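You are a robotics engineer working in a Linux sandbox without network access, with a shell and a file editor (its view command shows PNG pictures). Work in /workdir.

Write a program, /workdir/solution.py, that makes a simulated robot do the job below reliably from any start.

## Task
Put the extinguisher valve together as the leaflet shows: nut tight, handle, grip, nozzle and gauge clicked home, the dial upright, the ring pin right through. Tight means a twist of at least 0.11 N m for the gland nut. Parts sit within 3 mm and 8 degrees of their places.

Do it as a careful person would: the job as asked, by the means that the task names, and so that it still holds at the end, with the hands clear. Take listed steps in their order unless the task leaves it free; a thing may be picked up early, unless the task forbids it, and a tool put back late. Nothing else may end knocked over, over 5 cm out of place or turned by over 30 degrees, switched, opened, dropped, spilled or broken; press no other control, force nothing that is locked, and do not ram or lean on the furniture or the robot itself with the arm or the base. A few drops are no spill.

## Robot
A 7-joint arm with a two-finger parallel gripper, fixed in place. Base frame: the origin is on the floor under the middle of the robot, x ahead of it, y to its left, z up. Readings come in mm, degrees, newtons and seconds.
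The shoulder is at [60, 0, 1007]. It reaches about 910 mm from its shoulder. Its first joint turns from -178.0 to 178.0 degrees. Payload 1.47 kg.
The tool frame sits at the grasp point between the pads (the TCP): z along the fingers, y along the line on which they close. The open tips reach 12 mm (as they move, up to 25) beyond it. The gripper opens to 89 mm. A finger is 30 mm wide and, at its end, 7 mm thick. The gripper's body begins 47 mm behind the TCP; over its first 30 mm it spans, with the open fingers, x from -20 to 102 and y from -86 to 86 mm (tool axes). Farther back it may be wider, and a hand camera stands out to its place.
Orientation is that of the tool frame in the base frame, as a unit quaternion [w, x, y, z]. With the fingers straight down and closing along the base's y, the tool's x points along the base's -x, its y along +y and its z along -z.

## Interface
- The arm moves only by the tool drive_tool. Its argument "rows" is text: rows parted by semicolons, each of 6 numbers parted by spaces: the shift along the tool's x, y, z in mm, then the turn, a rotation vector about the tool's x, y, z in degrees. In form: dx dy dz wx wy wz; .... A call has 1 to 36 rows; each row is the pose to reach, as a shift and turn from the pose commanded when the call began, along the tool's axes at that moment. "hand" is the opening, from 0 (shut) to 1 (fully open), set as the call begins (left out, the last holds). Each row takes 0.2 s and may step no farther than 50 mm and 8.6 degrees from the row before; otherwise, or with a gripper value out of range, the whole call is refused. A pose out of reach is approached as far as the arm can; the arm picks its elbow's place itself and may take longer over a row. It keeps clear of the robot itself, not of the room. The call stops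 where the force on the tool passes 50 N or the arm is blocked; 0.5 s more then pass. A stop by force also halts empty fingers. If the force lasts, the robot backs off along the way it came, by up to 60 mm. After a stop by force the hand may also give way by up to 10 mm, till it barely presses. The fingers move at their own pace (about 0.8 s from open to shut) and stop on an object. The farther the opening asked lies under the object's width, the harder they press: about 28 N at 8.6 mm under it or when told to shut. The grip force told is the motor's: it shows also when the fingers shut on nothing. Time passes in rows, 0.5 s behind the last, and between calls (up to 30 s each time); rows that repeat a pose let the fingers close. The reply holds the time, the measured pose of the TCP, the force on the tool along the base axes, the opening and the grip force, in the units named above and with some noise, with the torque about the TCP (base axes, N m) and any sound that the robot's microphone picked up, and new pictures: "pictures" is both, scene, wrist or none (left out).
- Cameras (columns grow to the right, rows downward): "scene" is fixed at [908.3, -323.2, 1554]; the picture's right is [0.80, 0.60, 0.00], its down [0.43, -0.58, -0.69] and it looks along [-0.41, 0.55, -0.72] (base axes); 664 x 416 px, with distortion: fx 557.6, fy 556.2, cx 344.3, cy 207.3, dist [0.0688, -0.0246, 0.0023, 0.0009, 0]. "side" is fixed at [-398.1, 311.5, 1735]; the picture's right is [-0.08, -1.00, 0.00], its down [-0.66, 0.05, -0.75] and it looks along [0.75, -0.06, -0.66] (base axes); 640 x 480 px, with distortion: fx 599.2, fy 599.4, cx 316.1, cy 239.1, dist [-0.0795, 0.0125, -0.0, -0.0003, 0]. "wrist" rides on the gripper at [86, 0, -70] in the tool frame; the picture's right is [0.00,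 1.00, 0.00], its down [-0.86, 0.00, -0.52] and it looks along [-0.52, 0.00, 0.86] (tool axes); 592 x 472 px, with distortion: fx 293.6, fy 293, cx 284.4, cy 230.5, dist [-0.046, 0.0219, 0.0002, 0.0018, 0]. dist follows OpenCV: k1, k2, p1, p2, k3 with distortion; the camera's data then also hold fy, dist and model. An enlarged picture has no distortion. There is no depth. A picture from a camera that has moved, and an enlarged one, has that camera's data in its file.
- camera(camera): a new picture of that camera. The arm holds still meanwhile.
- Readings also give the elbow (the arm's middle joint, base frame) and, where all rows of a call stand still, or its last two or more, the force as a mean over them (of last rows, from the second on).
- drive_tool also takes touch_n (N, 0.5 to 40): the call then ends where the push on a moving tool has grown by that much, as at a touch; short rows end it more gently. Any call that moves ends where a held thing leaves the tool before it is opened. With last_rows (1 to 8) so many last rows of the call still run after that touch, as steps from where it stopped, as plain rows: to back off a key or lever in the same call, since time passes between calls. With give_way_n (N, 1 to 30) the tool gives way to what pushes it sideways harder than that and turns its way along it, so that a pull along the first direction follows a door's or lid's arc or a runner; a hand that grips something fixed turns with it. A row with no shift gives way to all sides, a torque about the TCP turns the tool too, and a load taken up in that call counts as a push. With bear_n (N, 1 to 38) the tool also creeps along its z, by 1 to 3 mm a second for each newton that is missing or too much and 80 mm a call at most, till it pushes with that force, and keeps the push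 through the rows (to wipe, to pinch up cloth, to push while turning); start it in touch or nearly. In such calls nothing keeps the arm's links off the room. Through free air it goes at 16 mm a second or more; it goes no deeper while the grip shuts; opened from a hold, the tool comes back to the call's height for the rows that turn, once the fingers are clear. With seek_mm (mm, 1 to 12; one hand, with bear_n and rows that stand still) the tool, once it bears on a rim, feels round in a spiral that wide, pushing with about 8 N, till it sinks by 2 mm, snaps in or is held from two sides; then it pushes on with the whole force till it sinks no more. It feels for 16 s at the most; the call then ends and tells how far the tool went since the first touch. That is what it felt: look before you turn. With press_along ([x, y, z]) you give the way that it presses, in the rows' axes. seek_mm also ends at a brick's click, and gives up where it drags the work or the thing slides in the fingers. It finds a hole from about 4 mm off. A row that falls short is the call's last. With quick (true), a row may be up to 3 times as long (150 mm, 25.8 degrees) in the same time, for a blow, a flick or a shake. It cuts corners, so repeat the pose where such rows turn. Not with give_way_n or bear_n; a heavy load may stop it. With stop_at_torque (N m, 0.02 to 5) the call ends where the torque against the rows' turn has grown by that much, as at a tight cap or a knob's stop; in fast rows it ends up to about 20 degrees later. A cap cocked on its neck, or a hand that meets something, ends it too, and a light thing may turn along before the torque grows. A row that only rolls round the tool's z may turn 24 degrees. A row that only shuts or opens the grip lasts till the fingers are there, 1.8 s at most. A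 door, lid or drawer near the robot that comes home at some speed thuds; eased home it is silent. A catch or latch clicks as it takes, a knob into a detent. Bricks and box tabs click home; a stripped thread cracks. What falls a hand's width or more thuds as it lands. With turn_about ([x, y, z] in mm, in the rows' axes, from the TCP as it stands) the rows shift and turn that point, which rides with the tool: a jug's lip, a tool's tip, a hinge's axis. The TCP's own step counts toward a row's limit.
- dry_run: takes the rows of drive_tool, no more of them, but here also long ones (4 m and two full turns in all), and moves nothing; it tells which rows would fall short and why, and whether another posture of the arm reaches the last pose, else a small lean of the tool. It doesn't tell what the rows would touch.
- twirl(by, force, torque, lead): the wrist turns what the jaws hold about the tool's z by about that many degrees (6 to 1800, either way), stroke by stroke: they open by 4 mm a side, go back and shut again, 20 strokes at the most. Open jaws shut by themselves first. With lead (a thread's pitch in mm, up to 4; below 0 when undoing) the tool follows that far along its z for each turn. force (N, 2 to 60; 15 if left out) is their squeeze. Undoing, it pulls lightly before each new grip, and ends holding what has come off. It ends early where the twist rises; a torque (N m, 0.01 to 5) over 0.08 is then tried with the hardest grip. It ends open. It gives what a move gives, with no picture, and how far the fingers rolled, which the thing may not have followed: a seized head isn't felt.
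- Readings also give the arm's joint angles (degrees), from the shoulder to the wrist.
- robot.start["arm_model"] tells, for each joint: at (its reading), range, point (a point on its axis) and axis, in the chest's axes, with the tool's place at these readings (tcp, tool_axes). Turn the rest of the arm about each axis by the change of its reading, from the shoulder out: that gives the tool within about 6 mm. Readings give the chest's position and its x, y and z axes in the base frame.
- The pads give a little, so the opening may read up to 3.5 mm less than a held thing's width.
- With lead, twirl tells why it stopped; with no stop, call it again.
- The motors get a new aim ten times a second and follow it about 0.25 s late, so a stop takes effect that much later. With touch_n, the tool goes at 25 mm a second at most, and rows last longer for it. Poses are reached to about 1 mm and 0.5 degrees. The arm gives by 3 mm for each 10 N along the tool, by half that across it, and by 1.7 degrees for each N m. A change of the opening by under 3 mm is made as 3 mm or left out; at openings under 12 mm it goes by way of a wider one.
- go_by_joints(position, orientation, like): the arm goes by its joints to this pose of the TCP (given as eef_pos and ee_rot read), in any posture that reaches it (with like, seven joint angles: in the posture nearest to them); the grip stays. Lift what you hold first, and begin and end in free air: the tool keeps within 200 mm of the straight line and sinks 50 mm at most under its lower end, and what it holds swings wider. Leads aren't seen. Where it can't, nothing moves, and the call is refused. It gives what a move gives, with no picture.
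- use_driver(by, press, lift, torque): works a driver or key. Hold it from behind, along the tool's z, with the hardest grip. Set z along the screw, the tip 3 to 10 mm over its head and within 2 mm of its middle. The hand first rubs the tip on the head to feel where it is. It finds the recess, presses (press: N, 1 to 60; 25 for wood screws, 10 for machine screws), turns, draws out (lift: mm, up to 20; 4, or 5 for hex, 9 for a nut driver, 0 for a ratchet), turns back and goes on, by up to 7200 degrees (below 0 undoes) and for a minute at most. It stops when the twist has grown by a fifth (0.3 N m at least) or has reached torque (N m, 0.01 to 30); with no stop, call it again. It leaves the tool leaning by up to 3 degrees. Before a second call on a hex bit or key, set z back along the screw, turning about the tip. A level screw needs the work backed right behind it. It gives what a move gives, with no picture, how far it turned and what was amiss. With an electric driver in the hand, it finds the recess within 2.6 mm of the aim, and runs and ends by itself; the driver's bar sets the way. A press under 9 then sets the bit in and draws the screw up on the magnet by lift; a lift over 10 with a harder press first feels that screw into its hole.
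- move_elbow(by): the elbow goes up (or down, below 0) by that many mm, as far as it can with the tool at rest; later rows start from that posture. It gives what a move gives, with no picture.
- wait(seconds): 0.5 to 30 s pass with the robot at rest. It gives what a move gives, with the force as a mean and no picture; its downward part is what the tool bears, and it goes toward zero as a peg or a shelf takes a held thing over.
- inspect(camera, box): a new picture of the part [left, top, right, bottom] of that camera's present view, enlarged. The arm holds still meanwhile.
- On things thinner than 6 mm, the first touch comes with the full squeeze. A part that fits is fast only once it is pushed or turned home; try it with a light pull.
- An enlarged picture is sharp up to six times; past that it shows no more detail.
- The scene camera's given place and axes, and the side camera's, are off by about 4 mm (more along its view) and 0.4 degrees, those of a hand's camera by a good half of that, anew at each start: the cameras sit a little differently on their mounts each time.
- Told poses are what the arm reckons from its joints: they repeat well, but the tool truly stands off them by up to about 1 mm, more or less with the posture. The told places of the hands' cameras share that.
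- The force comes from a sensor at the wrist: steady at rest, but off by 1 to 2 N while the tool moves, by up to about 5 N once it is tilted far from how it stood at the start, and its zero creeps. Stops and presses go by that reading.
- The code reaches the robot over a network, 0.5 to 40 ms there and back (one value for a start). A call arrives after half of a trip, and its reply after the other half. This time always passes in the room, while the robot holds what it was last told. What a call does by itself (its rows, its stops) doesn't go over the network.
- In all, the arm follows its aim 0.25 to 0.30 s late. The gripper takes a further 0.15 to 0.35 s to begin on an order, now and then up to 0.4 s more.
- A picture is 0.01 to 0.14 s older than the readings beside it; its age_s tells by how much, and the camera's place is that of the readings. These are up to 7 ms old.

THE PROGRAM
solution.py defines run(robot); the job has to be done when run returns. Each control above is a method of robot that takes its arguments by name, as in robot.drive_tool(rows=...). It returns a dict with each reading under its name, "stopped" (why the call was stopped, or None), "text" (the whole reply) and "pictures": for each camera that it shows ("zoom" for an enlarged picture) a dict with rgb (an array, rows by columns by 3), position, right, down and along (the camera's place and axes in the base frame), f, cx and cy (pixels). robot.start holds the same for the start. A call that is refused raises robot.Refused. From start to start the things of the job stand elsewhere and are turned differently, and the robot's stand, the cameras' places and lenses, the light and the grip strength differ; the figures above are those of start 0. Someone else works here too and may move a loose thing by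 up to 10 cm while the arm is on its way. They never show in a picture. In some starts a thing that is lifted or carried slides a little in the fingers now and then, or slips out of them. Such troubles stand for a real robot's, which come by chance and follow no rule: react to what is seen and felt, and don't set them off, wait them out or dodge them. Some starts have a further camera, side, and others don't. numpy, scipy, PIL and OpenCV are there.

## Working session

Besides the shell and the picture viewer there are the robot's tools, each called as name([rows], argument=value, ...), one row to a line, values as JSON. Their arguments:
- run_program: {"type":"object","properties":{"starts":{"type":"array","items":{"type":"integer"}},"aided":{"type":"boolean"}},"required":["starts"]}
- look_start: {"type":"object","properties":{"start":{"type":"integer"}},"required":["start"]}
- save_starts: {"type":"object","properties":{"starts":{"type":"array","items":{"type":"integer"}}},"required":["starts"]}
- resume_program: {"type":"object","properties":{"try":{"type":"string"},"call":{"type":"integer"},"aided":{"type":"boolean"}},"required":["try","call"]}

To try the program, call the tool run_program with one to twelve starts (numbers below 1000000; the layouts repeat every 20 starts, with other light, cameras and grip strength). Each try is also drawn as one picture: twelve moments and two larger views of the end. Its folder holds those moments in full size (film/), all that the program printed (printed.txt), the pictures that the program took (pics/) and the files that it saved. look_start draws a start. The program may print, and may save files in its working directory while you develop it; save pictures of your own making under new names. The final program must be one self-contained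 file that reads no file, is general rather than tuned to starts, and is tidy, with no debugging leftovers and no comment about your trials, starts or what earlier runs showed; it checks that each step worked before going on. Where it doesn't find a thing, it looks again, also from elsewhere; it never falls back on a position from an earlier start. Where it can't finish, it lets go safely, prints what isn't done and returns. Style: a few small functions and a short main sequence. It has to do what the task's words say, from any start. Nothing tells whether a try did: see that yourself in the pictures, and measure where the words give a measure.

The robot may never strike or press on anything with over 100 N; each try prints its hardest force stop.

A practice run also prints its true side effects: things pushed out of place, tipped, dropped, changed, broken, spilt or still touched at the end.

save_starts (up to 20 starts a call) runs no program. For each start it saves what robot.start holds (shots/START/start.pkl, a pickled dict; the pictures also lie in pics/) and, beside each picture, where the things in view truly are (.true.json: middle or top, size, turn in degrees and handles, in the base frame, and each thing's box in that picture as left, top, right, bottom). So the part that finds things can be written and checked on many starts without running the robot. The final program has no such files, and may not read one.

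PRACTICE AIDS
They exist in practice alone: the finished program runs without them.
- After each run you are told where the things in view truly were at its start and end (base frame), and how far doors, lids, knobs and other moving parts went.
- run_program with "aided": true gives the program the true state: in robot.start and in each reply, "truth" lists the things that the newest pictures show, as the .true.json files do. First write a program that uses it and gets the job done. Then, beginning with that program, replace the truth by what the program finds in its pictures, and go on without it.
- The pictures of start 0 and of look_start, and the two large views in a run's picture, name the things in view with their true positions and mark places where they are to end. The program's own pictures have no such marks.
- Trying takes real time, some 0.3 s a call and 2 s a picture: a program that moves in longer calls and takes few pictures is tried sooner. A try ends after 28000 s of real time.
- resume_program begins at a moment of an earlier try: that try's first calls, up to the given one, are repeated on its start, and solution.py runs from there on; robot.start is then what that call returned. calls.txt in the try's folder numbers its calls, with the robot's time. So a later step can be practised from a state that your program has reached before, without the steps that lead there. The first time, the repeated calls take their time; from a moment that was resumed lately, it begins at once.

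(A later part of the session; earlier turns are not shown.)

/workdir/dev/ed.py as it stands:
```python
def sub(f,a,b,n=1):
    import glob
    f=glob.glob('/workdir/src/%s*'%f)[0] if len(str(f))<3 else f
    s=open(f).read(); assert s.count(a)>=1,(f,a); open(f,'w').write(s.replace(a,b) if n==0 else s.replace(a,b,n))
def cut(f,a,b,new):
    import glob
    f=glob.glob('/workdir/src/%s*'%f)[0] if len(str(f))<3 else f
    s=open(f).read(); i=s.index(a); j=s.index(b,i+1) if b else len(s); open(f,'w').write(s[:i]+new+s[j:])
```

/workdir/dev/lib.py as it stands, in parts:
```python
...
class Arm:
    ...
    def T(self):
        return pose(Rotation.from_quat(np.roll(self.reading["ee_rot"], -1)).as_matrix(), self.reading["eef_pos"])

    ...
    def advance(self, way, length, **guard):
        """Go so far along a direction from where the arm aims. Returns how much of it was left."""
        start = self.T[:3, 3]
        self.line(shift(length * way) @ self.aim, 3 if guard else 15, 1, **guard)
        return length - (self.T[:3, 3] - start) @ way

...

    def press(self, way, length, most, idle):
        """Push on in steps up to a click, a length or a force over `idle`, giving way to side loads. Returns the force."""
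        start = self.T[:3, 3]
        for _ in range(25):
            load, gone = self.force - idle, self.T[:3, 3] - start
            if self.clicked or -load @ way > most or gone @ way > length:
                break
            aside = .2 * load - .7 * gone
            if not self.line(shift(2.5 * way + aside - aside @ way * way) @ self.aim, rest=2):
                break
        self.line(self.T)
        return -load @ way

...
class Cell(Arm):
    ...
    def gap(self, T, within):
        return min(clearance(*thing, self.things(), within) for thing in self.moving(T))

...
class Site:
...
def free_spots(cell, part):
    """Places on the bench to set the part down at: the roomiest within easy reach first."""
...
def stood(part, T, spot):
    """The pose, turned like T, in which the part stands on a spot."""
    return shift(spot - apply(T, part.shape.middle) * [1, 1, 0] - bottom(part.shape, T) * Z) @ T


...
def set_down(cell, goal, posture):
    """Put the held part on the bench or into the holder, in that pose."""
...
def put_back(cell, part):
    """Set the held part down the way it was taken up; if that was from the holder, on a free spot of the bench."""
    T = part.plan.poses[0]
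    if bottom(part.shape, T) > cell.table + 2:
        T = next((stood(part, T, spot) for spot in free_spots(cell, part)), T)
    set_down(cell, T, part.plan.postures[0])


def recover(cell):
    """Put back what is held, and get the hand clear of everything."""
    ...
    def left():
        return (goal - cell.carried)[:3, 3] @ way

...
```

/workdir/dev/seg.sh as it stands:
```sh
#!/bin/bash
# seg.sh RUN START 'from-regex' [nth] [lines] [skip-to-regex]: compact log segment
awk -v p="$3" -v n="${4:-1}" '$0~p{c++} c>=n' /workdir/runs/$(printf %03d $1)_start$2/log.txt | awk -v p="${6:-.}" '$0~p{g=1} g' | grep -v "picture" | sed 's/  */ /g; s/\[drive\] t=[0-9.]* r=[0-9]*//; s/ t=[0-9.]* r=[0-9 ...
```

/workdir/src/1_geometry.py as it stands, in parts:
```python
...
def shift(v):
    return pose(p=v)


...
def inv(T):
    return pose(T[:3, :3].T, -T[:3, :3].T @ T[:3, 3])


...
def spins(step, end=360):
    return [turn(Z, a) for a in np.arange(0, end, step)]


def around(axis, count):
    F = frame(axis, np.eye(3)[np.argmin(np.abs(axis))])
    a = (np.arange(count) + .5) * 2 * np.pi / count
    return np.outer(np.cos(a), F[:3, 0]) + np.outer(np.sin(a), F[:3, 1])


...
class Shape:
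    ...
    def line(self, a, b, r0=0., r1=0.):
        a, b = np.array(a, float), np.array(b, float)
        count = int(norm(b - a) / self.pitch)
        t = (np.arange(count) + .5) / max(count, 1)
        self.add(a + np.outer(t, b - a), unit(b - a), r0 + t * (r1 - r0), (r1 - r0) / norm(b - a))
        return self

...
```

```bash
cd /workdir; cat src/9_*.py; cat dev/x_log.py dev/x_note.py dev/build.sh
```

```text
# ---------------------------------------------------------------- handling

def go_near(cell, T, q, offset):
    """Travel to the pose that lies by an offset beside T, in the posture akin to q."""
    near = shift(offset) @ T
    postures, reached = cell.chain.solve([near], q)
    if not reached[0]:
        raise Trouble("the way to a hold is out of reach")
    cell.travel(near, postures[0], touch_n=8)


def take(cell, part):
    """Grip the part as planned, after a last look, and lift it."""
    plan, width = part.plan, part.plan.group.width
    T = plan.poses[0] @ plan.grasp
    cell.fingers(width + MARGIN)
    go_near(cell, T, plan.postures[0], -45 * T[:3, 2])
    view = cell.picture(apply(plan.poses[0], part.shape.middle), part.shape.radius + 15)
    starts = [shift(d) @ plan.poses[0] for d in (0 * Z, *2.5 * around(Z, 4))]
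    seen, score = best_match(part.shape, starts, [view], (1.2, 1.2, .5, .3, .3, 1.5), cell.things(part))
    note("pregrasp", part, seen, score, plan.poses[0])
    if score < .42:
        raise Trouble(f"the {part.name} is no longer where it was")
    T = seen @ plan.grasp
    cell.home_in(T @ shift(-30 * Z))
    if cell.advance(T[:3, 2], 30, touch_n=4) > 3:
        raise Trouble(f"the fingers met something at the {part.name}")
    cell.fingers(0)
    if not max(2, width - 3.5) < cell.opening < width + 2.5:
        cell.fingers(width + MARGIN)
        raise Trouble(f"the {part.name} was not gripped properly")
    cell.held, cell.in_hand = part, inv(plan.grasp @ nudge(twist(inv(T) @ cell.T) * [1, 0, 1, 0, 1, 0]))
    cell.advance(Z, 25)


def let_go(cell):
    """Open the fingers a little and draw them back."""
    cell.held.pose, cell.held = cell.carried, None
    cell.line(cell.T, opening=cell.opening + MARGIN)
    cell.advance(cell.T[:3, 2], -40)


def measure_hold(cell, view):
    """Find how the held part sits between the pads now: it may have slid on the way. False if it is not made out."""
    part, pads = cell.held, cell.T @ shift(15 * Z)
    T, score = matched(part.shape, cell.carried, [view], (1.5, .4, 1.5, .5, 1.5, .5), cell.things(), pads)
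    note("inhand", part, T, score, cell.carried)
    cell.in_hand = inv(cell.T) @ T
    return score > .42


def set_down(cell, goal, posture):
    """Put the held part on the bench or into the holder, in that pose."""
    shape = cell.held.shape
    go_near(cell, goal @ inv(cell.in_hand), posture, 22 * Z)
    measure_hold(cell, cell.picture(apply(cell.carried, shape.middle), shape.radius + 15))
    cell.home_in(shift(20 * Z) @ goal @ inv(cell.in_hand))
    if cell.advance(-Z, 22, touch_n=2.5) > 7:
        raise Trouble(f"the {cell.held.name} met something as it was set down")
    let_go(cell)


def hemmed_in(cell, part):
    return bottom(part.shape, part.pose) < cell.table + 3 and clearance(part.shape, part.pose, cell.things(part)) < 10


def draw_clear(cell, part):
    """Draw a part towards free room, with the shut finger tips on its top."""
    note("DRAG")
    top, hand, ways = foremost(part.shape, part.pose, Z), hand_shape(0), 25 * around(Z, 16)
    room = clearances(part.shape, part.pose, ways, cell.things(part), 25) - 25 * ~cell.on_bench(top + 2 * ways, 20)
    way = ways[np.argmax(room - ways @ unit(top - cell.chain.shoulder) / 10)]
    turns = [turn(np.cross(top - cell.chain.shoulder, Z), lean) @ turn(X, 180) @ S for lean in (0, 20, 40) for S in spins(30)]
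    goals = [shift(top - foremost(hand, R, -Z)) @ R for R in turns]
    postures, strain = cell.chain.postures(goals, cell.table)
    best = np.argmin(strain - [clearance(hand, T, cell.things(part), 10) for T in goals])
    cell.fingers(0)
    go_near(cell, goals[best], postures[best], 20 * Z)
    cell.advance(-Z, 24, touch_n=2)
    cell.line(shift(way - 2 * Z) @ cell.aim, 3)
    cell.advance(Z, 30)
    part.pose = shift(way) @ part.pose


def put_back(cell, part):
    """Set the held part down the way it was taken up; if that was from the holder, on a free spot of the bench."""
    T = part.plan.poses[0]
    if bottom(part.shape, T) > cell.table + 2:
        T = next((stood(part, T, spot) for spot in free_spots(cell, part)), T)
    set_down(cell, T, part.plan.postures[0])


def recover(cell):
    """Put back what is held, and get the hand clear of everything."""
    with suppress(Trouble):
        if cell.held:
            put_back(cell, cell.held)
    with suppress(Trouble):
        if cell.held:
            cell.advance(-Z, cell.lowest(cell.T), touch_n=3)
            let_go(cell)
        elif min(cell.gap(cell.T, 15), cell.lowest(cell.T)) < 15:
            cell.line(cell.T @ shift(-35 * Z), 15, 1)


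# ---------------------------------------------------------------- assembling

def valve_seen(cell, view):
    """Where a picture shows the valve; the arm and the camera are a little off in each posture."""
    return fit(BODY, cell.valve, [view], (1.3, 1.3, 1.3, .2, .2, .3), cell.things()[1:] + cell.moving(cell.T)[1:])[0]


def line_up(cell, part, way):
    """Line the held part up before its seat by sight. Returns its pose at the seat."""
    before, goal = shift(-part.lead * way), part.plan.poses[1]
    cell.line(before @ goal @ inv(cell.in_hand), 15, 1)
    view = cell.picture((apply(cell.carried, part.shape.middle) + apply(cell.valve, 70 * Z)) / 2, 70)
    seen = measure_hold(cell, view)
    goal = valve_seen(cell, view) @ inv(cell.valve) @ goal
    note("host", None, goal, 0, part.plan.poses[1])
    if not seen or clearance(hand_shape(round(cell.opening)), goal @ inv(cell.in_hand), cell.things(), 1) < -.5:
        raise Trouble(f"the {part.name} has slid too far in the fingers")
    cell.home_in(before @ goal @ inv(cell.in_hand))
    return goal


def slide_in(cell, part, goal, way):
    """Move the held part to its seat, feeling for the opening where it catches, and click it in.

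    Feeling round would turn the nozzle in the fingers, so that one is eased over its chamfer instead.
    """
    def left():
        return (goal - cell.carried)[:3, 3] @ way

    idle, cell.clicked = cell.force, False
    for again in range(3):
        if again and part.name == "nozzle":
            cell.press(way, left() - part.entered + 1, 8, idle)
        elif again:
            cell.seek(way)
        cell.advance(way, max(0, left() + 6), touch_n=part.touch)
        note("left %.1f" % left())
        if left() < part.entered:
            if part.clicks:
                cell.press(way, left() + 3, 40, idle)
                note("pressed %.1f" % left())
            if cell.clicked or part.name != "grip":     # a grip that has not clicked would tip off
                return True
            break
    cell.advance(way, left() - part.lead)
    return False


def insert(cell, part):
    way = cell.way(part)
    go_near(cell, part.plan.poses[1] @ inv(cell.in_hand), part.plan.postures[1], -part.lead * way)
    if not any(slide_in(cell, part, line_up(cell, part, way), way) for _ in range(2)):
        raise Trouble(f"the {part.name} did not go in")
    part.placed = True
    let_go(cell)
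    return cell.clicked


def push_home(cell, part):
    """Press on the back of a placed part with the finger tips. True if it clicks or is felt to be all the way in."""
    way, goal, opening = cell.way(part), part.plan.poses[1], max(0, part.plan.group.width - 10)
    hand = pose((goal @ part.plan.grasp)[:3, :3])
    leading_edge = apply(hand, (np.clip(150 * way @ hand[:3, 0], -15, 15), 0, tip_reach(opening)))
    T = shift(apply(goal, part.shape.cloud[:, 2].max() * Z) - leading_edge) @ hand
    cell.fingers(opening)
    go_near(cell, T, part.plan.postures[1], -20 * way)
    cell.home_in(shift(-20 * way) @ T)
    idle, cell.clicked = cell.force, False
    left = cell.advance(way, 20, touch_n=4)
    note("tips at %.1f" % left)
    force = cell.press(way, left + 3 * part.clicks, 43 if part.clicks else 8, idle)
    left = (T - cell.T)[:3, 3] @ way
    cell.advance(way, -15)
    return cell.clicked or left < 1.5 and (force > 30 or not part.clicks)


def tighten(cell):
    """Grip the placed nut from above and screw it down until the twist rises."""
    goals = [cell.valve @ shift((98 + tip_reach(27)) * Z) @ turn(X, 180) @ S for S in spins(30)]
    postures, strain = cell.chain.postures(goals, cell.table)
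    best = np.argmin(strain + (postures[:, 6] / 150) ** 2)
    cell.fingers(38)
    go_near(cell, goals[best], postures[best], 35 * Z)
    cell.home_in(shift(30 * Z) @ goals[best])
    if cell.advance(-Z, 30, touch_n=4) > 3:
        raise Trouble("the fingers met something at the nut")
    tight = any("torque" in str(cell.call("twirl", by=720, force=20, torque=.2, lead=1.5)["stopped"]) for _ in range(3))
    cell.aim = cell.T
    cell.advance(Z, 45)
    return tight


def check_seat(cell, part):
    """Look whether the part is at its seat at all, and whether it is right home there."""
    way, hidden = cell.way(part), part.settles > 20
    home = part.pose = shift(part.settles * way) @ part.plan.poses[1]
    middle = apply(home, part.shape.middle)
    views = [cell.look(middle, part.shape.radius + 40, *side, 220) for side in ([(0, 88)] if hidden else [(-50, 35), (50, 35)])]
    for view in views:
        view.T = cell.valve @ inv(valve_seen(cell, view)) @ view.T
    starts = [shift(-out * way) @ home for out in ((0,) if hidden else (0, 4, 8))]
    T, score = best_match(part.shape, starts, views, (2, 2, 2, 3, 3, 3), [] if hidden else cell.things(part))
    note("final", part, T, score, home)
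    off = max(norm(apply(T, part.shape.middle) - middle), norm(twist(inv(home) @ T)[3:]) / 2.5)
    fast = part.secured or not (part.clicks or part.name == "gland nut")
    part.placed = score > (.52 if hidden else .45)
    part.home = part.placed and fast and off < (4.5 if part.clicks else 2.5)
    part.pose = home if part.home else T if part.placed else None


def advance_part(cell, part):
    """Bring the part one stage nearer to being home."""
    if part.placed:
        part.secured = tighten(cell) if part.name == "gland nut" else push_home(cell, part)
    else:
        locate(cell, part)
        part.plan, part.secured = choose_plan(cell, part), False
        if not part.plan or part.plan.cost > 15 and hemmed_in(cell, part):
            return draw_clear(cell, part)
        note("plan", part)
        take(cell, part)
        if not part.plan.seating:
            return set_down(cell, part.plan.poses[1], part.plan.postures[1])
        part.secured = insert(cell, part)
    check_seat(cell, part)


def install(cell, part):
    """Work on one part until it is home, putting right what goes wrong."""
    troubles = 0
    for _ in range(18):
        try:
            if part.pose is None and part.plan and part.plan.seating:
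                check_seat(cell, part)
            if part.home:
                return
            advance_part(cell, part)
        except Lost:
            raise
        except Trouble as trouble:
            print(f"{trouble}; trying again")
            recover(cell)
            troubles += 1
            if part.plan:
                part.plan.group.costs = part.plan.group.costs + 1
            if troubles % 3 == 0 and not part.placed:
                take_stock(cell, 25 * (-1) ** troubles)
    raise Lost(f"the {part.name} could not be fitted")


def run(robot):
    cell = Cell(robot)
    parked = cell.T, cell.q
    try:
        find_valve(cell)
        take_stock(cell, 0)
        for part in cell.parts:
            install(cell, part)
        for part in cell.parts[3:-1]:       # see that the later steps have loosened nothing
            check_seat(cell, part)
            install(cell, part)
    except Trouble as trouble:
        print(f"Stopped: {trouble}. Not done: {', '.join(p.name for p in cell.parts if not p.home)}.")
        recover(cell)
    with suppress(Trouble):
        cell.travel(*parked)

import pickle, time
np.set_printoptions(precision=2, suppress=True, linewidth=200)
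LOG = open('log.txt', 'w')
def log(*a): LOG.write(' '.join(map(str, a)) + '\n'); LOG.flush()
TRUTH, PICS, T0 = {}, [], time.time()
KNOWN = ('stopped', 'text', 'time_s', 'eef_pos', 'ee_rot', 'force', 'torque', 'gripper_width', 'grip_force', 'joint angles', 'elbow', 'chest position', 'chest axes', 'truth', 'pictures', "heard", "joints allow a turn about the tool's z of", "mean force")
_call = Arm.call
NCALL, HELD = [0], []
def _logged(self, control, **k):
    try: r = _call(self, control, **k); NCALL[0] += 1
    except Trouble as e:
        log("  REFUSED %d" % NCALL[0], e, "from q", self.q, {a: np.round(b, 2) for a, b in k.items() if a != "rows"}); raise
    for t in r.get("truth", []): TRUTH[t["name"] + (str([round(c / 20) for c in t["centre"][:2]]) if t["name"].startswith("tap") else "")] = t
    if "gripper_width" in r:
        V = getattr(self, "valve", SAME)
        extra = ""
        with suppress(IndexError, AttributeError):
            part = self.held or [p for p in self.parts if not p.home][0]; t = truth_of(part); c = np.array(t["centre"])
            extra = "| %s %s/%s" % (apply(inv(V), c).round(0), t.get("tilt", 0), t.get("yaw"))
            if self.held: extra += " tool %s" % apply(inv(self.T), c).round(1); HELD.append((NCALL[0], part.name, self.T, c, t.get("tilt", 0), t.get("yaw"), self.opening)); pickle.dump(HELD, open("held.pkl", "wb"))
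        log("    %d [%s] t=%.1f r=%d" % (NCALL[0], control[:5], r["time_s"], time.time() - T0), apply(inv(V), r["eef_pos"]).round(1), "w", r["gripper_width"], "F", (V[:3, :3].T @ self.force).round(1), extra, r.get("heard", ""), (r["stopped"] or "")[:60], [(k, r[k]) for k in r if k not in KNOWN and not k.startswith("stopped")] or "")
    elif control == "inspect":
        p = dict(r["pictures"]["zoom"]); ok, p["rgb"] = cv2.imencode(".png", p["rgb"])
        pickle.dump(dict(picture=p, hand=self.T, opening=self.opening, camera=k["camera"], mount=self.mount, q=self.q, truth=r.get("truth"), valve=getattr(self, "valve", None)), open("v_%03d.pkl" % len(PICS), "wb"))
        log("    %d [picture %d]" % (NCALL[0], len(PICS))); PICS.append(1)
    return r
Arm.call = _logged
def truth_of(part):
    return [v for k, v in TRUTH.items() if part.name.split()[-1] in k and not k.startswith('tap')][0]
NOTES = []
def note(what, part=None, T=None, score=0, before=None):
    cell = CELL[0]
    if what == "plan":
        p = part; pl = p.plan
        return log("PLAN", p.name, "rest", p.rest, "SEAT" if pl.seating else "STOPOVER", "%.1f" % pl.cost, "w", pl.group.width, "tilts", [int(angle((U @ pl.grasp)[:3, 2], -Z)) for U in pl.poses], "at", apply(inv(cell.valve), apply(p.pose, p.shape.middle)).round(0), "call", NCALL[0])
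    if T is None: return log("  " + what, "clicked" * cell.clicked, "call", NCALL[0])
    V = pose(cell.valve[:3, :3]); mid = part.shape.middle if part else 70 * Z
    d = apply(T, mid) - apply(before, mid); s = "  %s %s p%d %.2f moved %s turn %s" % (what, part.name.split()[-1] if part else "", len(PICS) - 1, score, apply(inv(V), d).round(1), twist(inv(before) @ T)[3:].round(1))
    t = None
    if part and TRUTH:
        with suppress(IndexError):
            t = truth_of(part); e = np.array(t["centre"]) - apply(T, mid); s += " err %s tilt %s/%.0f" % (apply(inv(V), e).round(1), t.get("tilt"), angle(T[:3, 2], Z))
    log(s)
    names = {id(BODY): "BODY", id(LEAFLET): "LEAFLET", id(HOLDER): "HOLDER", id(BONNET.shape): "BONNET", **{id(p.shape): i for i, p in enumerate(cell.parts)}}
    pic = len(PICS) - 1
    if what == "inhand" and EXTRA: fixed_pictures(cell, (apply(T, mid) + apply(cell.valve, 70 * Z)) / 2 if norm(apply(T, mid) - apply(cell.valve, 70 * Z)) < 120 else apply(T, mid), 70)
    NOTES.append(dict(what=what, part=part and cell.parts.index(part), T=T, before=before, score=score, pic=pic, truth=t, hand=cell.T, wood=cell.wood, valve=cell.valve, things=[(names[id(s)], U) for s, U in cell.things(part)]))
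    pickle.dump(NOTES, open("notes.pkl", "wb"))
CELL, EXTRA = [], True
def fixed_pictures(cell, point, radius, tag=None):
    for camera, lens in cell.robot.start["pictures"].items():
        if camera == "wrist": continue
        local = apply(inv(told_pose(lens)), point); size = np.array(lens["rgb"].shape[1::-1])
        half = size * np.clip(lens["f"] * radius / max(local[2], 1) / size[1], 1 / 12, .49)
        middle = np.clip([lens["cx"], lens["cy"]] + lens["f"] * local[:2] / max(local[2], 1), half, size - half)
        if tag: log(tag, camera, len(PICS))
        cell.call("inspect", camera=camera, box=[int(v) for v in np.r_[middle - half, middle + half]])
_stock = take_stock
def take_stock(cell, side):
    first = cell.outline is None
    _stock(cell, side)
    if EXTRA and first: fixed_pictures(cell, apply(cell.valve, 50 * Z), 80, "CALIB")
def save(cell, tag):
    pickle.dump(dict(valve=cell.valve, mount=cell.mount, lenses={k: dict(v, rgb=v['rgb'].shape) for k, v in cell.robot.start['pictures'].items()}, wood=cell.wood, outline=cell.outline, fixtures=[T for _, T in cell.fixtures], strangers=[T for _, T in cell.strangers],
        parts=[(p.pose, p.rest, p.home, p.placed, p.plan and dict(vars(p.plan), group=p.holds.index(p.plan.group))) for p in cell.parts], start={k: v for k, v in cell.start.items() if k != "pictures"}, held=cell.parts.index(cell.held) if cell.held else None, in_hand=cell.in_hand, aim=cell.aim), open("c_%d.pkl" % NCALL[0], "wb"))
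    log("CHECKPOINT", tag, NCALL[0])
def restore(robot, path):
    I = pickle.load(open(path, "rb")); now = robot.start; robot.start = dict(I["start"], **{k: v for k, v in now.items() if k != "pictures"}); robot.start["pictures"] = {}
    NCALL[0] = int(path.split("_")[-1][:-4])
    cell = Cell(robot); cell.start = I["start"]
    for k in "valve wood outline in_hand aim".split(): setattr(cell, k, I[k])
    cell.mount = I["mount"] if "mount" in I else I["mounts"]["wrist"]
    robot.start["pictures"] = {k: dict(v, rgb=np.zeros(v["rgb"], np.uint8)) for k, v in I["lenses"].items()}
    cell.fixtures = list(zip((BODY, LEAFLET, HOLDER), I["fixtures"])); cell.strangers = [(BONNET.shape, T) for T in I["strangers"]]
    for p, (p.pose, p.rest, p.home, p.placed, pl) in zip(cell.parts, I["parts"]):
        p.plan = pl and Plan(**dict(pl, group=p.holds[min(pl["group"], len(p.holds) - 1)])); p.secured = p.home
    cell.held = None if I["held"] is None else cell.parts[I["held"]]
    return cell
_init = Cell.__init__
def _cell(self, robot): CELL.append(self); self.start = robot.start; _init(self, robot)
Cell.__init__ = _cell
_advance = advance_part
def advance_part(cell, part): save(cell, part.name); _advance(cell, part)
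_print = print
def print(*a): log("PRINT", *a, "call", NCALL[0]); _print(*a)
_run = run
def run(robot):
    import traceback, resource
    try: _run(robot)
    except Exception: log("CRASH", traceback.format_exc()[-900:])
    log("END calls", NCALL[0], "real %d s" % (time.time() - T0), "cpu %d s" % time.process_time(), "rss", resource.getrusage(0).ru_maxrss // 1000, "home", "".join("01"[int(p.home)] for p in CELL[0].parts))
#!/bin/bash
# usage: build.sh [extra dev files...]  -> solution.py ; dev/lib.py is the importable copy without extras
cd /workdir; cat src/*.py > dev/lib.py; cat dev/lib.py "$@" > solution.py; python3 -m py_compile solution.py
```

```bash
cd /workdir; cat > /tmp/e1.py <<'EOF'
from ed import *
sub(4, '''    def press(self, way, length, most, idle):''', '''    def probe(self, way):
        """Touch at a few spots close round the present one, and end before the one that lies deepest."""
        touches = [self.T]
        for aside in 1.2 * around(way, 5):
            self.line(shift(aside - 2.5 * way) @ touches[0], 15, 1)
            self.advance(way, 6, touch_n=2)
            touches.append(self.T)
        self.line(shift(-2.5 * way) @ max(touches, key=lambda T: T[:3, 3] @ way), 15, 1)

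    def press(self, way, length, most, idle):''')
sub(9, '''    Feeling round would turn the nozzle in the fingers, so that one is eased over its chamfer instead.
''', '''    Rubbing round on the rim would turn the nozzle in the fingers, so that one is only touched to it here and there.
''')
sub(9, '''            cell.press(way, left() - part.entered + 1, 8, idle)
''', '''            cell.probe(way)
''')
sub(9, '''    cell.line(shift(way - 2 * Z) @ cell.aim, 3)
''', '''    cell.advance(-Z, 2.5)
    cell.line(shift(way) @ cell.aim, 3)
''')
cut(9, 'def put_back(cell, part):', 'def recover(cell):', '''def put_back(cell, part):
    """Set the held part down the way it was taken up, on a free spot of the bench if one is handy."""
    taken = part.plan.poses[0]
    goals = [stood(part, S @ taken, spot) for spot in free_spots(cell, part) for S in spins(30)] + [taken]
    hands = [T @ inv(cell.in_hand) for T in goals]
    postures, strain = cell.chain.postures(hands, cell.table)
    best = np.argmin(strain - [cell.gap(T, 10) for T in hands] + 8 * (np.arange(len(goals)) == len(goals) - 1))
    set_down(cell, goals[best], postures[best])


''')
EOF
dev/py /tmp/e1.py; bash dev/build.sh dev/x_log.py dev/x_note.py; sed -n 1,60p dev/mock.py; cat dev/t6.py | head -40
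```

```text
"""Kinematic mock: runs the job's flow offline with vision replaced by the stocked poses."""
import sys, time, traceback, builtins
from t11 import *
import lib
class Mock(FakeRobot):
    def __init__(s, i):
        super().__init__(i); s.chain = Chain(s.start); s.q = np.array(s.start["joint angles"]); s.w = 89.; s.cell = None; s.n = 0; s.short = 0
        s.Tc = pose(Rotation.from_quat(np.roll(s.start["ee_rot"], -1)).as_matrix(), s.start["eef_pos"]); s.worst = (99, "")
    def reply(s, **k):
        s.n += 1
        return dict({"eef_pos": s.Tc[:3, 3], "ee_rot": np.roll(Rotation.from_matrix(s.Tc[:3, :3]).as_quat(), 1), "joint angles": s.q, "gripper_width": s.w, "force": [0, 0, 0], "stopped": None}, **k)
    def drive_tool(s, rows, hand=None, **o):
        R = np.array([[float(v) for v in r.split()] for r in rows.split(";")]); d = np.diff(np.vstack([np.zeros(6), R]), axis=0)
        assert len(R) <= 36 and norm(d[:, :3]).max() <= 50 and norm(d[:, 3:]).max() <= 8.6
        s.Tc = s.Tc @ nudge(R[-1]); q, ok = s.chain.solve([s.Tc], s.q); s.q = q[0]
        if not ok[0]: s.short += 1; print("   out of reach", [f.name for f in traceback.extract_stack()[-7:-3]])
        if hand is not None:
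            caller = [f.name for f in traceback.extract_stack()]
            s.w = hand * 89 if hand > 0 or "take" not in caller else [p for p in s.cell.parts if not p.home][0].plan.group.width
        clicks = "press" in [f.name for f in traceback.extract_stack()] and (not s.cell.held or not TIPS or s.cell.held.name == "grip")
        return s.reply(heard="snap" if clicks else None)
    def go_by_joints(s, position, orientation, like):
        s.Tc = pose(Rotation.from_quat(np.roll(orientation, -1)).as_matrix(), position); s.q = np.array(like); return s.reply()
    def twirl(s, **k): return s.reply(stopped="torque")
TIPS = "tips" in sys.argv
lib.note = lambda *a: a[0] == 'plan' and 'v' in sys.argv and print('  plan', a[1].name, a[1].plan.seating, desc(a[1].plan))
lib.find_valve = lambda cell: None
lib.take_stock = lambda cell, side: None
lib.fit = lambda shape, T, *a, **k: (T, .9)
lib.matched = lambda shape, T, *a, **k: (T, .9)
class V: T = SAME
lib.Arm.picture = lambda self, p, r: V()
def locate(cell, part):
    if part.name == "grip" and part.plan: pass
    part.pose = shift(max(0, cell.table - bottom(part.shape, part.pose)) * Z) @ part.pose if bottom(part.shape, part.pose) > cell.table - .5 or 1 else part.pose
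    if part.plan: part.pose = shift((cell.table - bottom(part.shape, part.pose)) * Z) @ part.pose
    for side in (-50, 50): cell.look(apply(part.pose, part.shape.middle), 40, side, 52, 190 + part.shape.radius, subject=part)
lib.locate = locate
for i in [int(a) for a in sys.argv[1:] if a.isdigit()]:
    cell = stocked(i); robot = cell.robot = Mock(i); robot.cell = cell; lib.Cell = lambda r: cell; t = time.time()
    try: lib.run(robot)
    except Exception: print(traceback.format_exc()[-700:])
    print(i, "".join("01"[int(p.home)] for p in cell.parts), robot.n, "calls %ds" % (time.time() - t), flush=True)
import sys,time; sys.path.insert(0,'/workdir/dev')
from tools import *
from lib import *
for i in map(int,sys.argv[1:]):
    t=time.time();cell,vs,truth=offline(i);t1=time.time()
    find_fixtures(cell,vs);t2=time.time();o=''
    L=cell.fixtures[1][1];H=cell.fixtures[2][1] if len(cell.fixtures)>2 else SAME
    th=truth['valve parts holder'];tl=truth.get('leaflet')
    o+='%2d h%.1f %.1f L%s'%(i,norm(H[:2,3]-th['centre'][:2]),(twist(H)[5]-th['yaw']+90)%180-90,'(%d %d)'%(norm(apply(L,96*Y)[:2]-tl['centre'][:2]),round(twist(L)[5]-tl['yaw'])) if tl else '%d,%d,%d'%tuple(twist(inv(cell.valve)@L)[[0,1,5]]))
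    found=recognise(cell,vs,3,floor_spots(cell))
    for p in cell.parts:
        tr=[v for k,v in truth.items() if p.name.split()[-1] in k and not k.startswith('tap')][0]
        f=[x for x in found if x.part is p];err=[norm(x.middle-tr['centre']) for x in f]
        good=[k for k,e in enumerate(err) if e<12];bad=[k for k,e in enumerate(err) if e>=12]
        o+='|%s %s %s'%(p.name.split()[-1][:3],'%d r%d e%d'%(100*f[good[0]].score,f[good[0]].rest,err[good[0]]) if good else 'MISS',('%s%d'%('!!' if bad[0]==0 else '',100*f[bad[0]].score)) if bad else '-')
    print(o,'|B',[int(100*x.score) for x in found if x.part is BONNET],'%.0fs'%(time.time()-t2),flush=True)
    ims=[]
    for v in vs:
        im=draw(v,[(x.part.shape,x.pose) for x in found]+cell.fixtures[1:])
        for x in found: cv2.putText(im,'%s%d'%(x.part.name[:3],100*x.score),tuple(map(int,v.project(x.middle)[0]+10)),0,.6,(255,0,255),2)
        ims.append(im)
    sheet(ims,f'/workdir/v/sv{i}.png',4,(420,338))
```

```bash
cd /workdir; (dev/py dev/mock.py 13 14 7 v 2>&1 | cut -c1-160) & (dev/py dev/t6.py 0 2 3 5 7 12 13 14 18 19 2>&1 | cut -c1-230); wait
```

```text
  plan spring True 0.4(3,0)
  plan stem True 0.6(0,0)
  plan gland nut True 2.2(0,0)
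  plan handle False 6.1(42,48)
  plan handle True 0.5(0,0)
  plan grip True 2.6(1,0)
  plan ring pin True 2.9(14,90)
  plan gauge False 14.9(44,45)
  plan gauge False 7.5(60,30)
  plan gauge True 1.9(15,79)
  plan nozzle False 12.6(15,4)
  plan nozzle True 2.6(40,46)
13 11111111 317 calls 50s
  plan spring True 0.4(0,0)
  plan stem True 0.6(0,0)
  plan gland nut True 2.2(1,0)
  plan handle False 7.1(21,69)
  plan handle True 0.4(0,0)
  plan grip True 2.6(0,0)
  plan ring pin True 3.8(28,89)
  plan gauge True 5.0(15,79)
  plan nozzle True 3.2(15,20)
14 11111111 241 calls 14s
  plan spring True 0.4(0,0)
  plan stem True 0.6(0,0)
  plan gland nut True 2.6(1,0)
  plan handle False 4.8(41,48)
  plan handle True 0.4(0,0)
  plan grip True 3.3(0,0)
  plan ring pin True 4.3(35,89)
  plan gauge True 2.4(37,80)
  plan nozzle False 8.7(4,4)
  plan nozzle True 2.4(40,45)
7 11111111 252 calls 24s
 0 h1.2 0.5 L(4 0)|spr 86 r0 e0 54|ste 80 r0 e0 -|nut 90 r0 e0 46|han 82 r1 e1 -|gri 84 r0 e0 -|pin 87 r0 e1 -|gau 88 r0 e1 -|noz 89 r0 e0 - |B [94, 94, 92, 50] 11s
 2 h2.3 -0.3 L(3 0)|spr 85 r0 e3 43|ste 79 r0 e2 -|nut 90 r0 e2 44|han 79 r1 e3 -|gri 87 r0 e2 -|pin 91 r0 e2 -|gau 81 r0 e2 -|noz 72 r0 e2 - |B [91, 91, 89, 45] 13s
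 3 h0.7 0.3 L(5 1)|spr 61 r1 e0 40|ste 74 r0 e0 -|nut 90 r0 e0 41|han 87 r1 e0 -|gri 78 r0 e0 -|pin 87 r0 e1 -|gau 86 r0 e0 -|noz 69 r0 e0 49 |B [92, 91, 91, 52] 16s
 5 h1.4 -0.3 L(6 -1)|spr 77 r0 e2 -|ste 79 r0 e1 -|nut 92 r0 e2 45|han 75 r1 e2 -|gri 79 r0 e1 -|pin 91 r0 e3 -|gau 86 r0 e1 -|noz 78 r0 e1 - |B [94, 91, 91, 51, 44] 13s
 7 h1.3 -0.5 L(5 0)|spr 66 r0 e2 50|ste 81 r0 e1 -|nut 93 r0 e1 40|han 84 r1 e1 -|gri 76 r0 e2 -|pin 74 r0 e2 -|gau 83 r0 e2 -|noz 78 r0 e1 - |B [96, 95, 95, 51, 40] 14s
12 h2.2 0.3 L(6 -1)|spr 69 r1 e1 52|ste 77 r0 e1 -|nut 94 r0 e1 45|han 85 r1 e1 -|gri 71 r0 e1 -|pin 91 r0 e1 -|gau 87 r0 e1 -|noz 83 r0 e1 - |B [94, 94, 94, 49, 49, 47] 12s
13 h0.6 -0.4 L(7 0)|spr 62 r0 e1 58|ste 76 r0 e0 43|nut 85 r0 e0 -|han 67 r1 e1 -|gri 79 r0 e2 -|pin 77 r0 e1 -|gau 67 r1 e1 -|noz 71 r0 e0 - |B [84, 81, 80, 43] 24s
14 h1.7 -0.3 L(5 0)|spr 83 r0 e1 -|ste 70 r0 e2 -|nut 93 r0 e1 61|han 85 r1 e1 -|gri 79 r0 e2 -|pin 91 r0 e0 -|gau 90 r0 e1 -|noz 78 r0 e2 - |B [95, 95, 95, 46] 12s
18 h0.7 0.1 L(3 0)|spr 77 r0 e0 47|ste 75 r0 e0 -|nut 87 r0 e0 43|han 81 r1 e0 -|gri 78 r0 e1 -|pin 93 r0 e1 -|gau 80 r0 e0 41|noz 86 r0 e0 - |B [93, 91, 90, 50, 43] 12s
19 h0.7 -0.0 L(4 0)|spr 81 r0 e2 61|ste 62 r0 e4 -|nut 88 r0 e1 -|han 75 r1 e1 -|gri 74 r0 e1 -|pin 91 r0 e2 -|gau 88 r0 e0 -|noz 86 r0 e1 - |B [88, 85, 85, 43, 40] 11s
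```

```bash
cd /workdir; sed -i 's/^CELL, EXTRA = \[\], True/CELL, EXTRA = [], False/' dev/x_note.py; grep -n "EXTRA = " dev/x_*.py; bash dev/build.sh dev/x_log.py dev/x_note.py; dev/py dev/t10.py all 17:21 18:23 2>&1 | tail -20 | cut -c1-200; df -h /workdir | tail -1
```

```text
dev/x_note.py:22:CELL, EXTRA = [], False
17:21|spr 89 r0 e0.9 t0 |ste 86 r0 e1.3 t0 |nut 93 r0 e0.7 t0 |han 76 r1 e1.1 t0 |gri 75 r0 e0.5 t0 |pin 92 r0 e1.0 t3 |gau 95 r0 e1.5 t0 sp45|noz 95 r0 e0.9 t0  17s
18:23|spr 79 r1 e0.4 t0 |ste 90 r0 e0.7 t0 |nut 94 r0 e0.3 t0 |han 90 r1 e0.9 t0 no40|gri 84 r0 e0.5 t0 |pin 83 r0 e0.5 t0 |gau 90 r0 e0.5 t0 bo42|noz 84 r0 e0.6 t0  15s
/dev/vda        252G  5.2G   76G   7% /
```

run_program(starts=[1,13,18,7,12,14], aided=true)

```text
start 1: the program ran to its end; ended at 1281 s after 714 calls; force stops 0; side effects: valve gland on the floor; picture: runs/030_start1/film.png
truly, at the start (base frame, mm): valve spring middle [704.0, -18.0, 780.0], turned 93.0 degrees; valve stem middle [735.0, 194.0, 772.0], turned 18.0 degrees; ring pin middle [750.0, 78.0, 791.0], turned -46.0 degrees; gland nut middle [540.0, 121.0, 758.0], turned 66.0 degrees; carrying handle middle [563.0, 392.0, 769.0], turned -38.0 degrees; squeeze grip middle [440.0, 273.0, 758.0], turned -137.0 degrees; pressure gauge middle [851.0, 130.0, 762.0], turned -174.0 degrees; nozzle middle [747.0, -10.0, 786.0], turned 134.0 degrees
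truly, at the end (base frame, mm): valve spring middle [618.0, 214.0, 826.0], turned 96.0 degrees; valve stem middle [617.0, 214.0, 851.0], turned 34.0 degrees; ring pin middle [750.0, 78.0, 791.0], turned -46.0 degrees; gland nut middle [265.0, -238.0, 14.0], turned 21.0 degrees; carrying handle middle [563.0, 392.0, 769.0], turned -38.0 degrees; squeeze grip middle [440.0, 273.0, 758.0], turned -137.0 degrees; pressure gauge middle [851.0, 130.0, 762.0], turned -174.0 degrees; nozzle middle [747.0, -10.0, 786.0], turned 134.0 degrees
the gland nut slipped out of the fingers; trying again
the way to a hold is out of reach; trying again
the way to a hold is out of reach; trying again
the gland nut is no longer where it was; trying again
the gland nut is no longer where it was; trying again
Stopped: the gland nut was not found. Not done: gland nut, handle, grip, ring pin, gauge, nozzle.

start 13: the program ran to its end; ended at 1153 s after 627 calls; force stops 0; side effects: none; picture: runs/030_start13/film.png
truly, at the start (base frame, mm): valve spring middle [581.0, 83.0, 762.0], turned 171.0 degrees; valve stem middle [607.0, 130.0, 772.0], turned -45.0 degrees; ring pin middle [737.0, 158.0, 791.0], turned -38.0 degrees; gland nut middle [393.0, 197.0, 758.0], turned -26.0 degrees; carrying handle middle [485.0, 372.0, 769.0], turned -43.0 degrees; squeeze grip middle [353.0, 327.0, 758.0], turned -147.0 degrees; pressure gauge middle [812.0, 74.0, 765.0], turned 60.0 degrees; nozzle middle [782.0, 42.0, 759.0], turned 99.0 degrees; valve parts holder middle [723.0, 90.0, 762.0], turned -38.0 degrees
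truly, at the end (base frame, mm): valve spring middle [581.0, 249.0, 826.0], turned -168.0 degrees; valve stem middle [581.0, 249.0, 851.0], turned -29.0 degrees; ring pin middle [565.0, 250.0, 870.0], turned 135.0 degrees; gland nut middle [581.0, 249.0, 848.0], turned 126.0 degrees; carrying handle middle [558.0, 272.0, 855.0], turned -45.0 degrees; squeeze grip middle [560.0, 270.0, 882.0], turned -46.0 degrees; pressure gauge middle [559.0, 226.0, 811.0], turned -45.0 degrees; nozzle middle [616.0, 214.0, 811.0], turned -131.0 degrees; valve parts holder middle [723.0, 90.0, 763.0], turned -38.0 degrees

start 18: the program ran to its end; ended at 786 s after 429 calls; force stops 0; side effects: none; picture: runs/030_start18/film.png
truly, at the start (base frame, mm): valve spring middle [355.0, -175.0, 762.0], turned -48.0 degrees; valve stem middle [353.0, -266.0, 772.0], turned -156.0 degrees; ring pin middle [446.0, -407.0, 791.0], turned -101.0 degrees; gland nut middle [305.0, -223.0, 758.0], turned 161.0 degrees; carrying handle middle [512.0, -134.0, 769.0], turned 104.0 degrees; squeeze grip middle [372.0, -67.0, 758.0], turned 164.0 degrees; pressure gauge middle [439.0, -539.0, 762.0], turned -86.0 degrees; nozzle middle [373.0, -455.0, 786.0], turned 79.0 degrees; valve parts holder middle [379.0, -425.0, 762.0], turned -101.0 degrees
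truly, at the end (base frame, mm): valve spring middle [437.0, -235.0, 826.0], turned -42.0 degrees; valve stem middle [437.0, -234.0, 851.0], turned -129.0 degrees; ring pin middle [426.0, -223.0, 870.0], turned -91.0 degrees; gland nut middle [437.0, -235.0, 848.0], turned -148.0 degrees; carrying handle middle [437.0, -202.0, 855.0], turned -90.0 degrees; squeeze grip middle [437.0, -205.0, 882.0], turned -90.0 degrees; pressure gauge middle [405.0, -235.0, 811.0], turned -90.0 degrees; nozzle middle [437.0, -283.0, 811.0], turned -180.0 degrees; valve parts holder middle [379.0, -426.0, 763.0], turned -101.0 degrees

start 7: the program ran to its end; ended at 404 s after 245 calls; force stops 0; side effects: none; picture: runs/030_start7/film.png
truly, at the start (base frame, mm): valve spring middle [684.0, 73.0, 762.0], turned -56.0 degrees; valve stem middle [567.0, -89.0, 772.0], turned 57.0 degrees; ring pin middle [543.0, 144.0, 791.0], turned -54.0 degrees; gland nut middle [392.0, 144.0, 758.0], turned -129.0 degrees; carrying handle middle [370.0, 377.0, 769.0], turned 95.0 degrees; squeeze grip middle [252.0, 306.0, 758.0], turned 2.0 degrees; pressure gauge middle [630.0, 219.0, 762.0], turned 129.0 degrees; nozzle middle [550.0, 22.0, 759.0], turned -57.0 degrees; valve parts holder middle [510.0, 83.0, 762.0], turned -54.0 degrees; tap bonnet middle [680.0, -20.0, 759.0], turned 135.0 degrees; leaflet middle [623.0, 449.0, 883.0], turned -50.0 degrees
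truly, at the end (base frame, mm): valve spring middle [409.0, 315.0, 757.0], turned 73.0 degrees; valve stem middle [440.0, 249.0, 836.0], turned 112.0 degrees; ring pin middle [543.0, 144.0, 791.0], turned -54.0 degrees; gland nut middle [392.0, 144.0, 758.0], turned -129.0 degrees; carrying handle middle [370.0, 377.0, 769.0], turned 95.0 degrees; squeeze grip middle [252.0, 306.0, 758.0], turned 2.0 degrees; pressure gauge middle [630.0, 219.0, 762.0], turned 129.0 degrees; nozzle middle [550.0, 22.0, 759.0], turned -57.0 degrees; valve parts holder middle [510.0, 83.0, 762.0], turned -54.0 degrees; tap bonnet middle [680.0, -20.0, 759.0], turned 135.0 degrees; leaflet middle [623.0, 449.0, 883.0], turned -50.0 degrees
Stopped: the stem was not found. Not done: stem, gland nut, handle, grip, ring pin, gauge, nozzle.

start 12: the program ran to its end; ended at 1124 s after 560 calls; force stops 0; side effects: none; picture: runs/030_start12/film.png
truly, at the start (base frame, mm): valve spring middle [471.0, 189.0, 757.0], turned -45.0 degrees; valve stem middle [470.0, 165.0, 772.0], turned -97.0 degrees; ring pin middle [635.0, 185.0, 791.0], turned -47.0 degrees; gland nut middle [441.0, 98.0, 758.0], turned 35.0 degrees; carrying handle middle [418.0, 376.0, 769.0], turned 149.0 degrees; squeeze grip middle [365.0, 203.0, 758.0], turned -52.0 degrees; pressure gauge middle [770.0, 144.0, 762.0], turned 68.0 degrees; nozzle middle [624.0, 37.0, 759.0], turned -83.0 degrees
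truly, at the end (base frame, mm): valve spring middle [511.0, 249.0, 826.0], turned 73.0 degrees; valve stem middle [511.0, 249.0, 851.0], turned -82.0 degrees; ring pin middle [494.0, 250.0, 870.0], turned -45.0 degrees; gland nut middle [511.0, 249.0, 848.0], turned 65.0 degrees; carrying handle middle [487.0, 272.0, 855.0], turned -45.0 degrees; squeeze grip middle [489.0, 270.0, 882.0], turned -45.0 degrees; pressure gauge middle [488.0, 226.0, 811.0], turned -45.0 degrees; nozzle middle [545.0, 214.0, 811.0], turned -138.0 degrees
the handle met something as it was set down; trying again

start 14: the program ran to its end; ended at 1298 s after 680 calls; force stops 0; side effects: none; picture: runs/030_start14/film.png
truly, at the start (base frame, mm): valve spring middle [496.0, 23.0, 762.0], turned -156.0 degrees; valve stem middle [537.0, 350.0, 772.0], turned -60.0 degrees; ring pin middle [577.0, 245.0, 791.0], turned -30.0 degrees; gland nut middle [389.0, 350.0, 758.0], turned 155.0 degrees; carrying handle middle [434.0, 451.0, 769.0], turned 114.0 degrees; squeeze grip middle [275.0, 321.0, 758.0], turned 29.0 degrees; pressure gauge middle [629.0, 212.0, 772.0], turned -30.0 degrees; nozzle middle [601.0, 27.0, 759.0], turned -49.0 degrees; valve parts holder middle [573.0, 176.0, 762.0], turned -30.0 degrees
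truly, at the end (base frame, mm): valve spring middle [476.0, 284.0, 826.0], turned 66.0 degrees; valve stem middle [475.0, 284.0, 851.0], turned -61.0 degrees; ring pin middle [459.0, 285.0, 870.0], turned -44.0 degrees; gland nut middle [475.0, 284.0, 848.0], turned 156.0 degrees; carrying handle middle [452.0, 307.0, 855.0], turned -45.0 degrees; squeeze grip middle [454.0, 305.0, 882.0], turned -45.0 degrees; pressure gauge middle [453.0, 262.0, 811.0], turned -45.0 degrees; nozzle middle [509.0, 249.0, 811.0], turned 44.0 degrees; valve parts holder middle [573.0, 176.0, 762.0], turned -30.0 degrees
the spring is no longer where it was; trying again
the hand was held up on its way; trying again
the handle is no longer where it was; trying again
the handle is no longer where it was; trying again
the handle is no longer where it was; trying again
```

```bash
cd /workdir; python3 dev/odd.py 030 1 7 14 | cut -c1-220
```

```text
== 030_start1
  left 11.9 call 101 stem
  HEARD 130 [go_by] t=220.5  thud
  PRINT the gland nut slipped out of the fingers call 130
  HEARD 131 [drive] t=221.9  thud
  final nut p37 0.27 moved [0.5 0.1 -1.1] turn [0.2 -0.2 -0.1] err [69. -567.2 -831.7] tilt 90/0
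  DRAG call 234
  PRINT the way to a hold is out of reach call 235
  DRAG call 244
  PRINT the way to a hold is out of reach call 245
  PLAN gland nut rest 1 STOPOVER 14.5 w 27 tilts [15, 15] at [7. -28. 23.] call 414
  pregrasp nut p140 0.24 moved [-0.3 0.1 0.] turn [0. -0. 0.] err [63. -539.5 -758.4] tilt 90/90
  PRINT the gland nut is no longer where it was call 419
  PLAN gland nut rest 1 STOPOVER 14.2 w 27 tilts [14, 15] at [4. -28. 23.] call 564
  pregrasp nut p193 0.12 moved [-0.2 0. -0.] turn [-0. -0. -0.] err [65.5 -538.9 -758.3] tilt 90/90
  PRINT the gland nut is no longer where it was call 569
  PRINT Stopped: the gland nut was not found. Not done: gland nut, handle, grip, ring pin, gauge, nozzle. call 711
  END calls 714 real 1216 s cpu 466 s rss 228 home 11000000
== 030_start7
  PLAN spring rest 1 SEAT 8.0 w 14 tilts [45, 45] at [302. 47. 7.] call 92
  pregrasp spring p38 0.47 moved [-1.7 0.9 0.] turn [-0.1 0. -0.] err [-3.4 0.8 4.9] tilt 0/90
  inhand spring p39 0.48 moved [0. -0. -1.4] turn [-0. -0.3 0.] err [1.1 5. 4.4] tilt 90/0
  final spring p40 0.87 moved [-0.2 0.4 0.1] turn [-0.1 0.4 0.] err [-0.1 4.8 29.4] tilt 79/0
  HEARD 136 [go_by] t=211.0  thud
  final stem p46 0.34 moved [-0.1 0.1 0.1] turn [0.2 -0.2 -0.] err [-0.2 0.9 -15.6] tilt 0/0
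  final stem p48 0.36 moved [-0.2 0.1 -0.2] turn [0.7 0.1 -0.] err [-0.1 0.8 -15.3] tilt 0/1
  REFUSED 153 go_by_joints was refused: it found no way there; nothing moved from q [57.7 -23. 6.2 142.3 -3.7 67.9 117.] {'position': array([109.72, 282
  REFUSED 214 go_by_joints was refused: it found no way there; nothing moved from q [68.6 5.2 0.6 124.8 -20.4 54.9 95.9] {'position': array([46.55, 326.
  PRINT Stopped: the stem was not found. Not done: stem, gland nut, handle, grip, ring pin, gauge, nozzle. call 241
  END calls 243 real 367 s cpu 106 s rss 222 home 10000000
== 030_start14
  pregrasp spring p24 0.00 moved [-0. -0. 0.] turn [0. -0. 0.] err [-41.8 41.4 0.5] tilt 0/0
  PRINT the spring is no longer where it was call 65
  final nut p55 0.91 moved [0. 0.1 4.2] turn [-0. -0.2 -0.] err [0. 0.1 1.6] tilt 0/0
  PRINT the hand was held up on its way call 215
  pregrasp handle p89 0.31 moved [-0.5 0.1 0.1] turn [-0. 0.1 0.] err [68.9 -2.7 -0.9] tilt 90/90
  PRINT the handle is no longer where it was call 280
  pregrasp handle p106 0.37 moved [-0.1 -0. 0.] turn [0. 0.1 0.] err [68.3 -2.9 -0.9] tilt 90/90
  PRINT the handle is no longer where it was call 320
  inhand handle p125 0.43 moved [0. 0.1 -0.5] turn [0.1 0. -0.] err [16.8 -64.3 0.8] tilt 0/0
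  REFUSED 543 go_by_joints was refused: it found no way there; nothing moved from q [13. 2.3 2.5 117.5 62. 75.5 -44.4] {'position': array([359.08, 192.9
  tips at -0.2 call 581
  left 7.3 call 623 nozzle
  left 5.8 call 635 nozzle
  END calls 679 real 1084 s cpu 245 s rss 227 home 11111111
```

```bash
cd /workdir; W=170 dev/seg.sh 030 1 'PLAN gland' 1 22; echo; W=170 dev/seg.sh 030 7 'CHECKPOINT spring' 1 75 | cut -c1-170
```

```text
awk: fatal: cannot open file `/workdir/runs/024_start1/log.txt' for reading: No such file or directory
awk: fatal: cannot open file `/workdir/runs/024_start7/log.txt' for reading: No such file or directory
```

```bash
cd /workdir; cat dev/seg.sh
```

```text
#!/bin/bash
# seg.sh RUN START 'from-regex' [nth] [lines] [skip-to-regex]: compact log segment
awk -v p="$3" -v n="${4:-1}" '$0~p{c++} c>=n' /workdir/runs/$(printf %03d $1)_start$2/log.txt | awk -v p="${6:-.}" '$0~p{g=1} g' | grep -v "picture" | sed 's/  */ /g; s/\[drive\] t=[0-9.]* r=[0-9]*//; s/ t=[0-9.]* r=[0-9]*//; s/\[ /[/g; s/ \]/]/g; s/stopped in row/st/; s/: the force on the tool.*//; s/\[(.the tool went since the first touch/went/; s/\. / /g; s/\.\]/]/g' | cut -c1-${W:-120} | head -${5:-30}
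```

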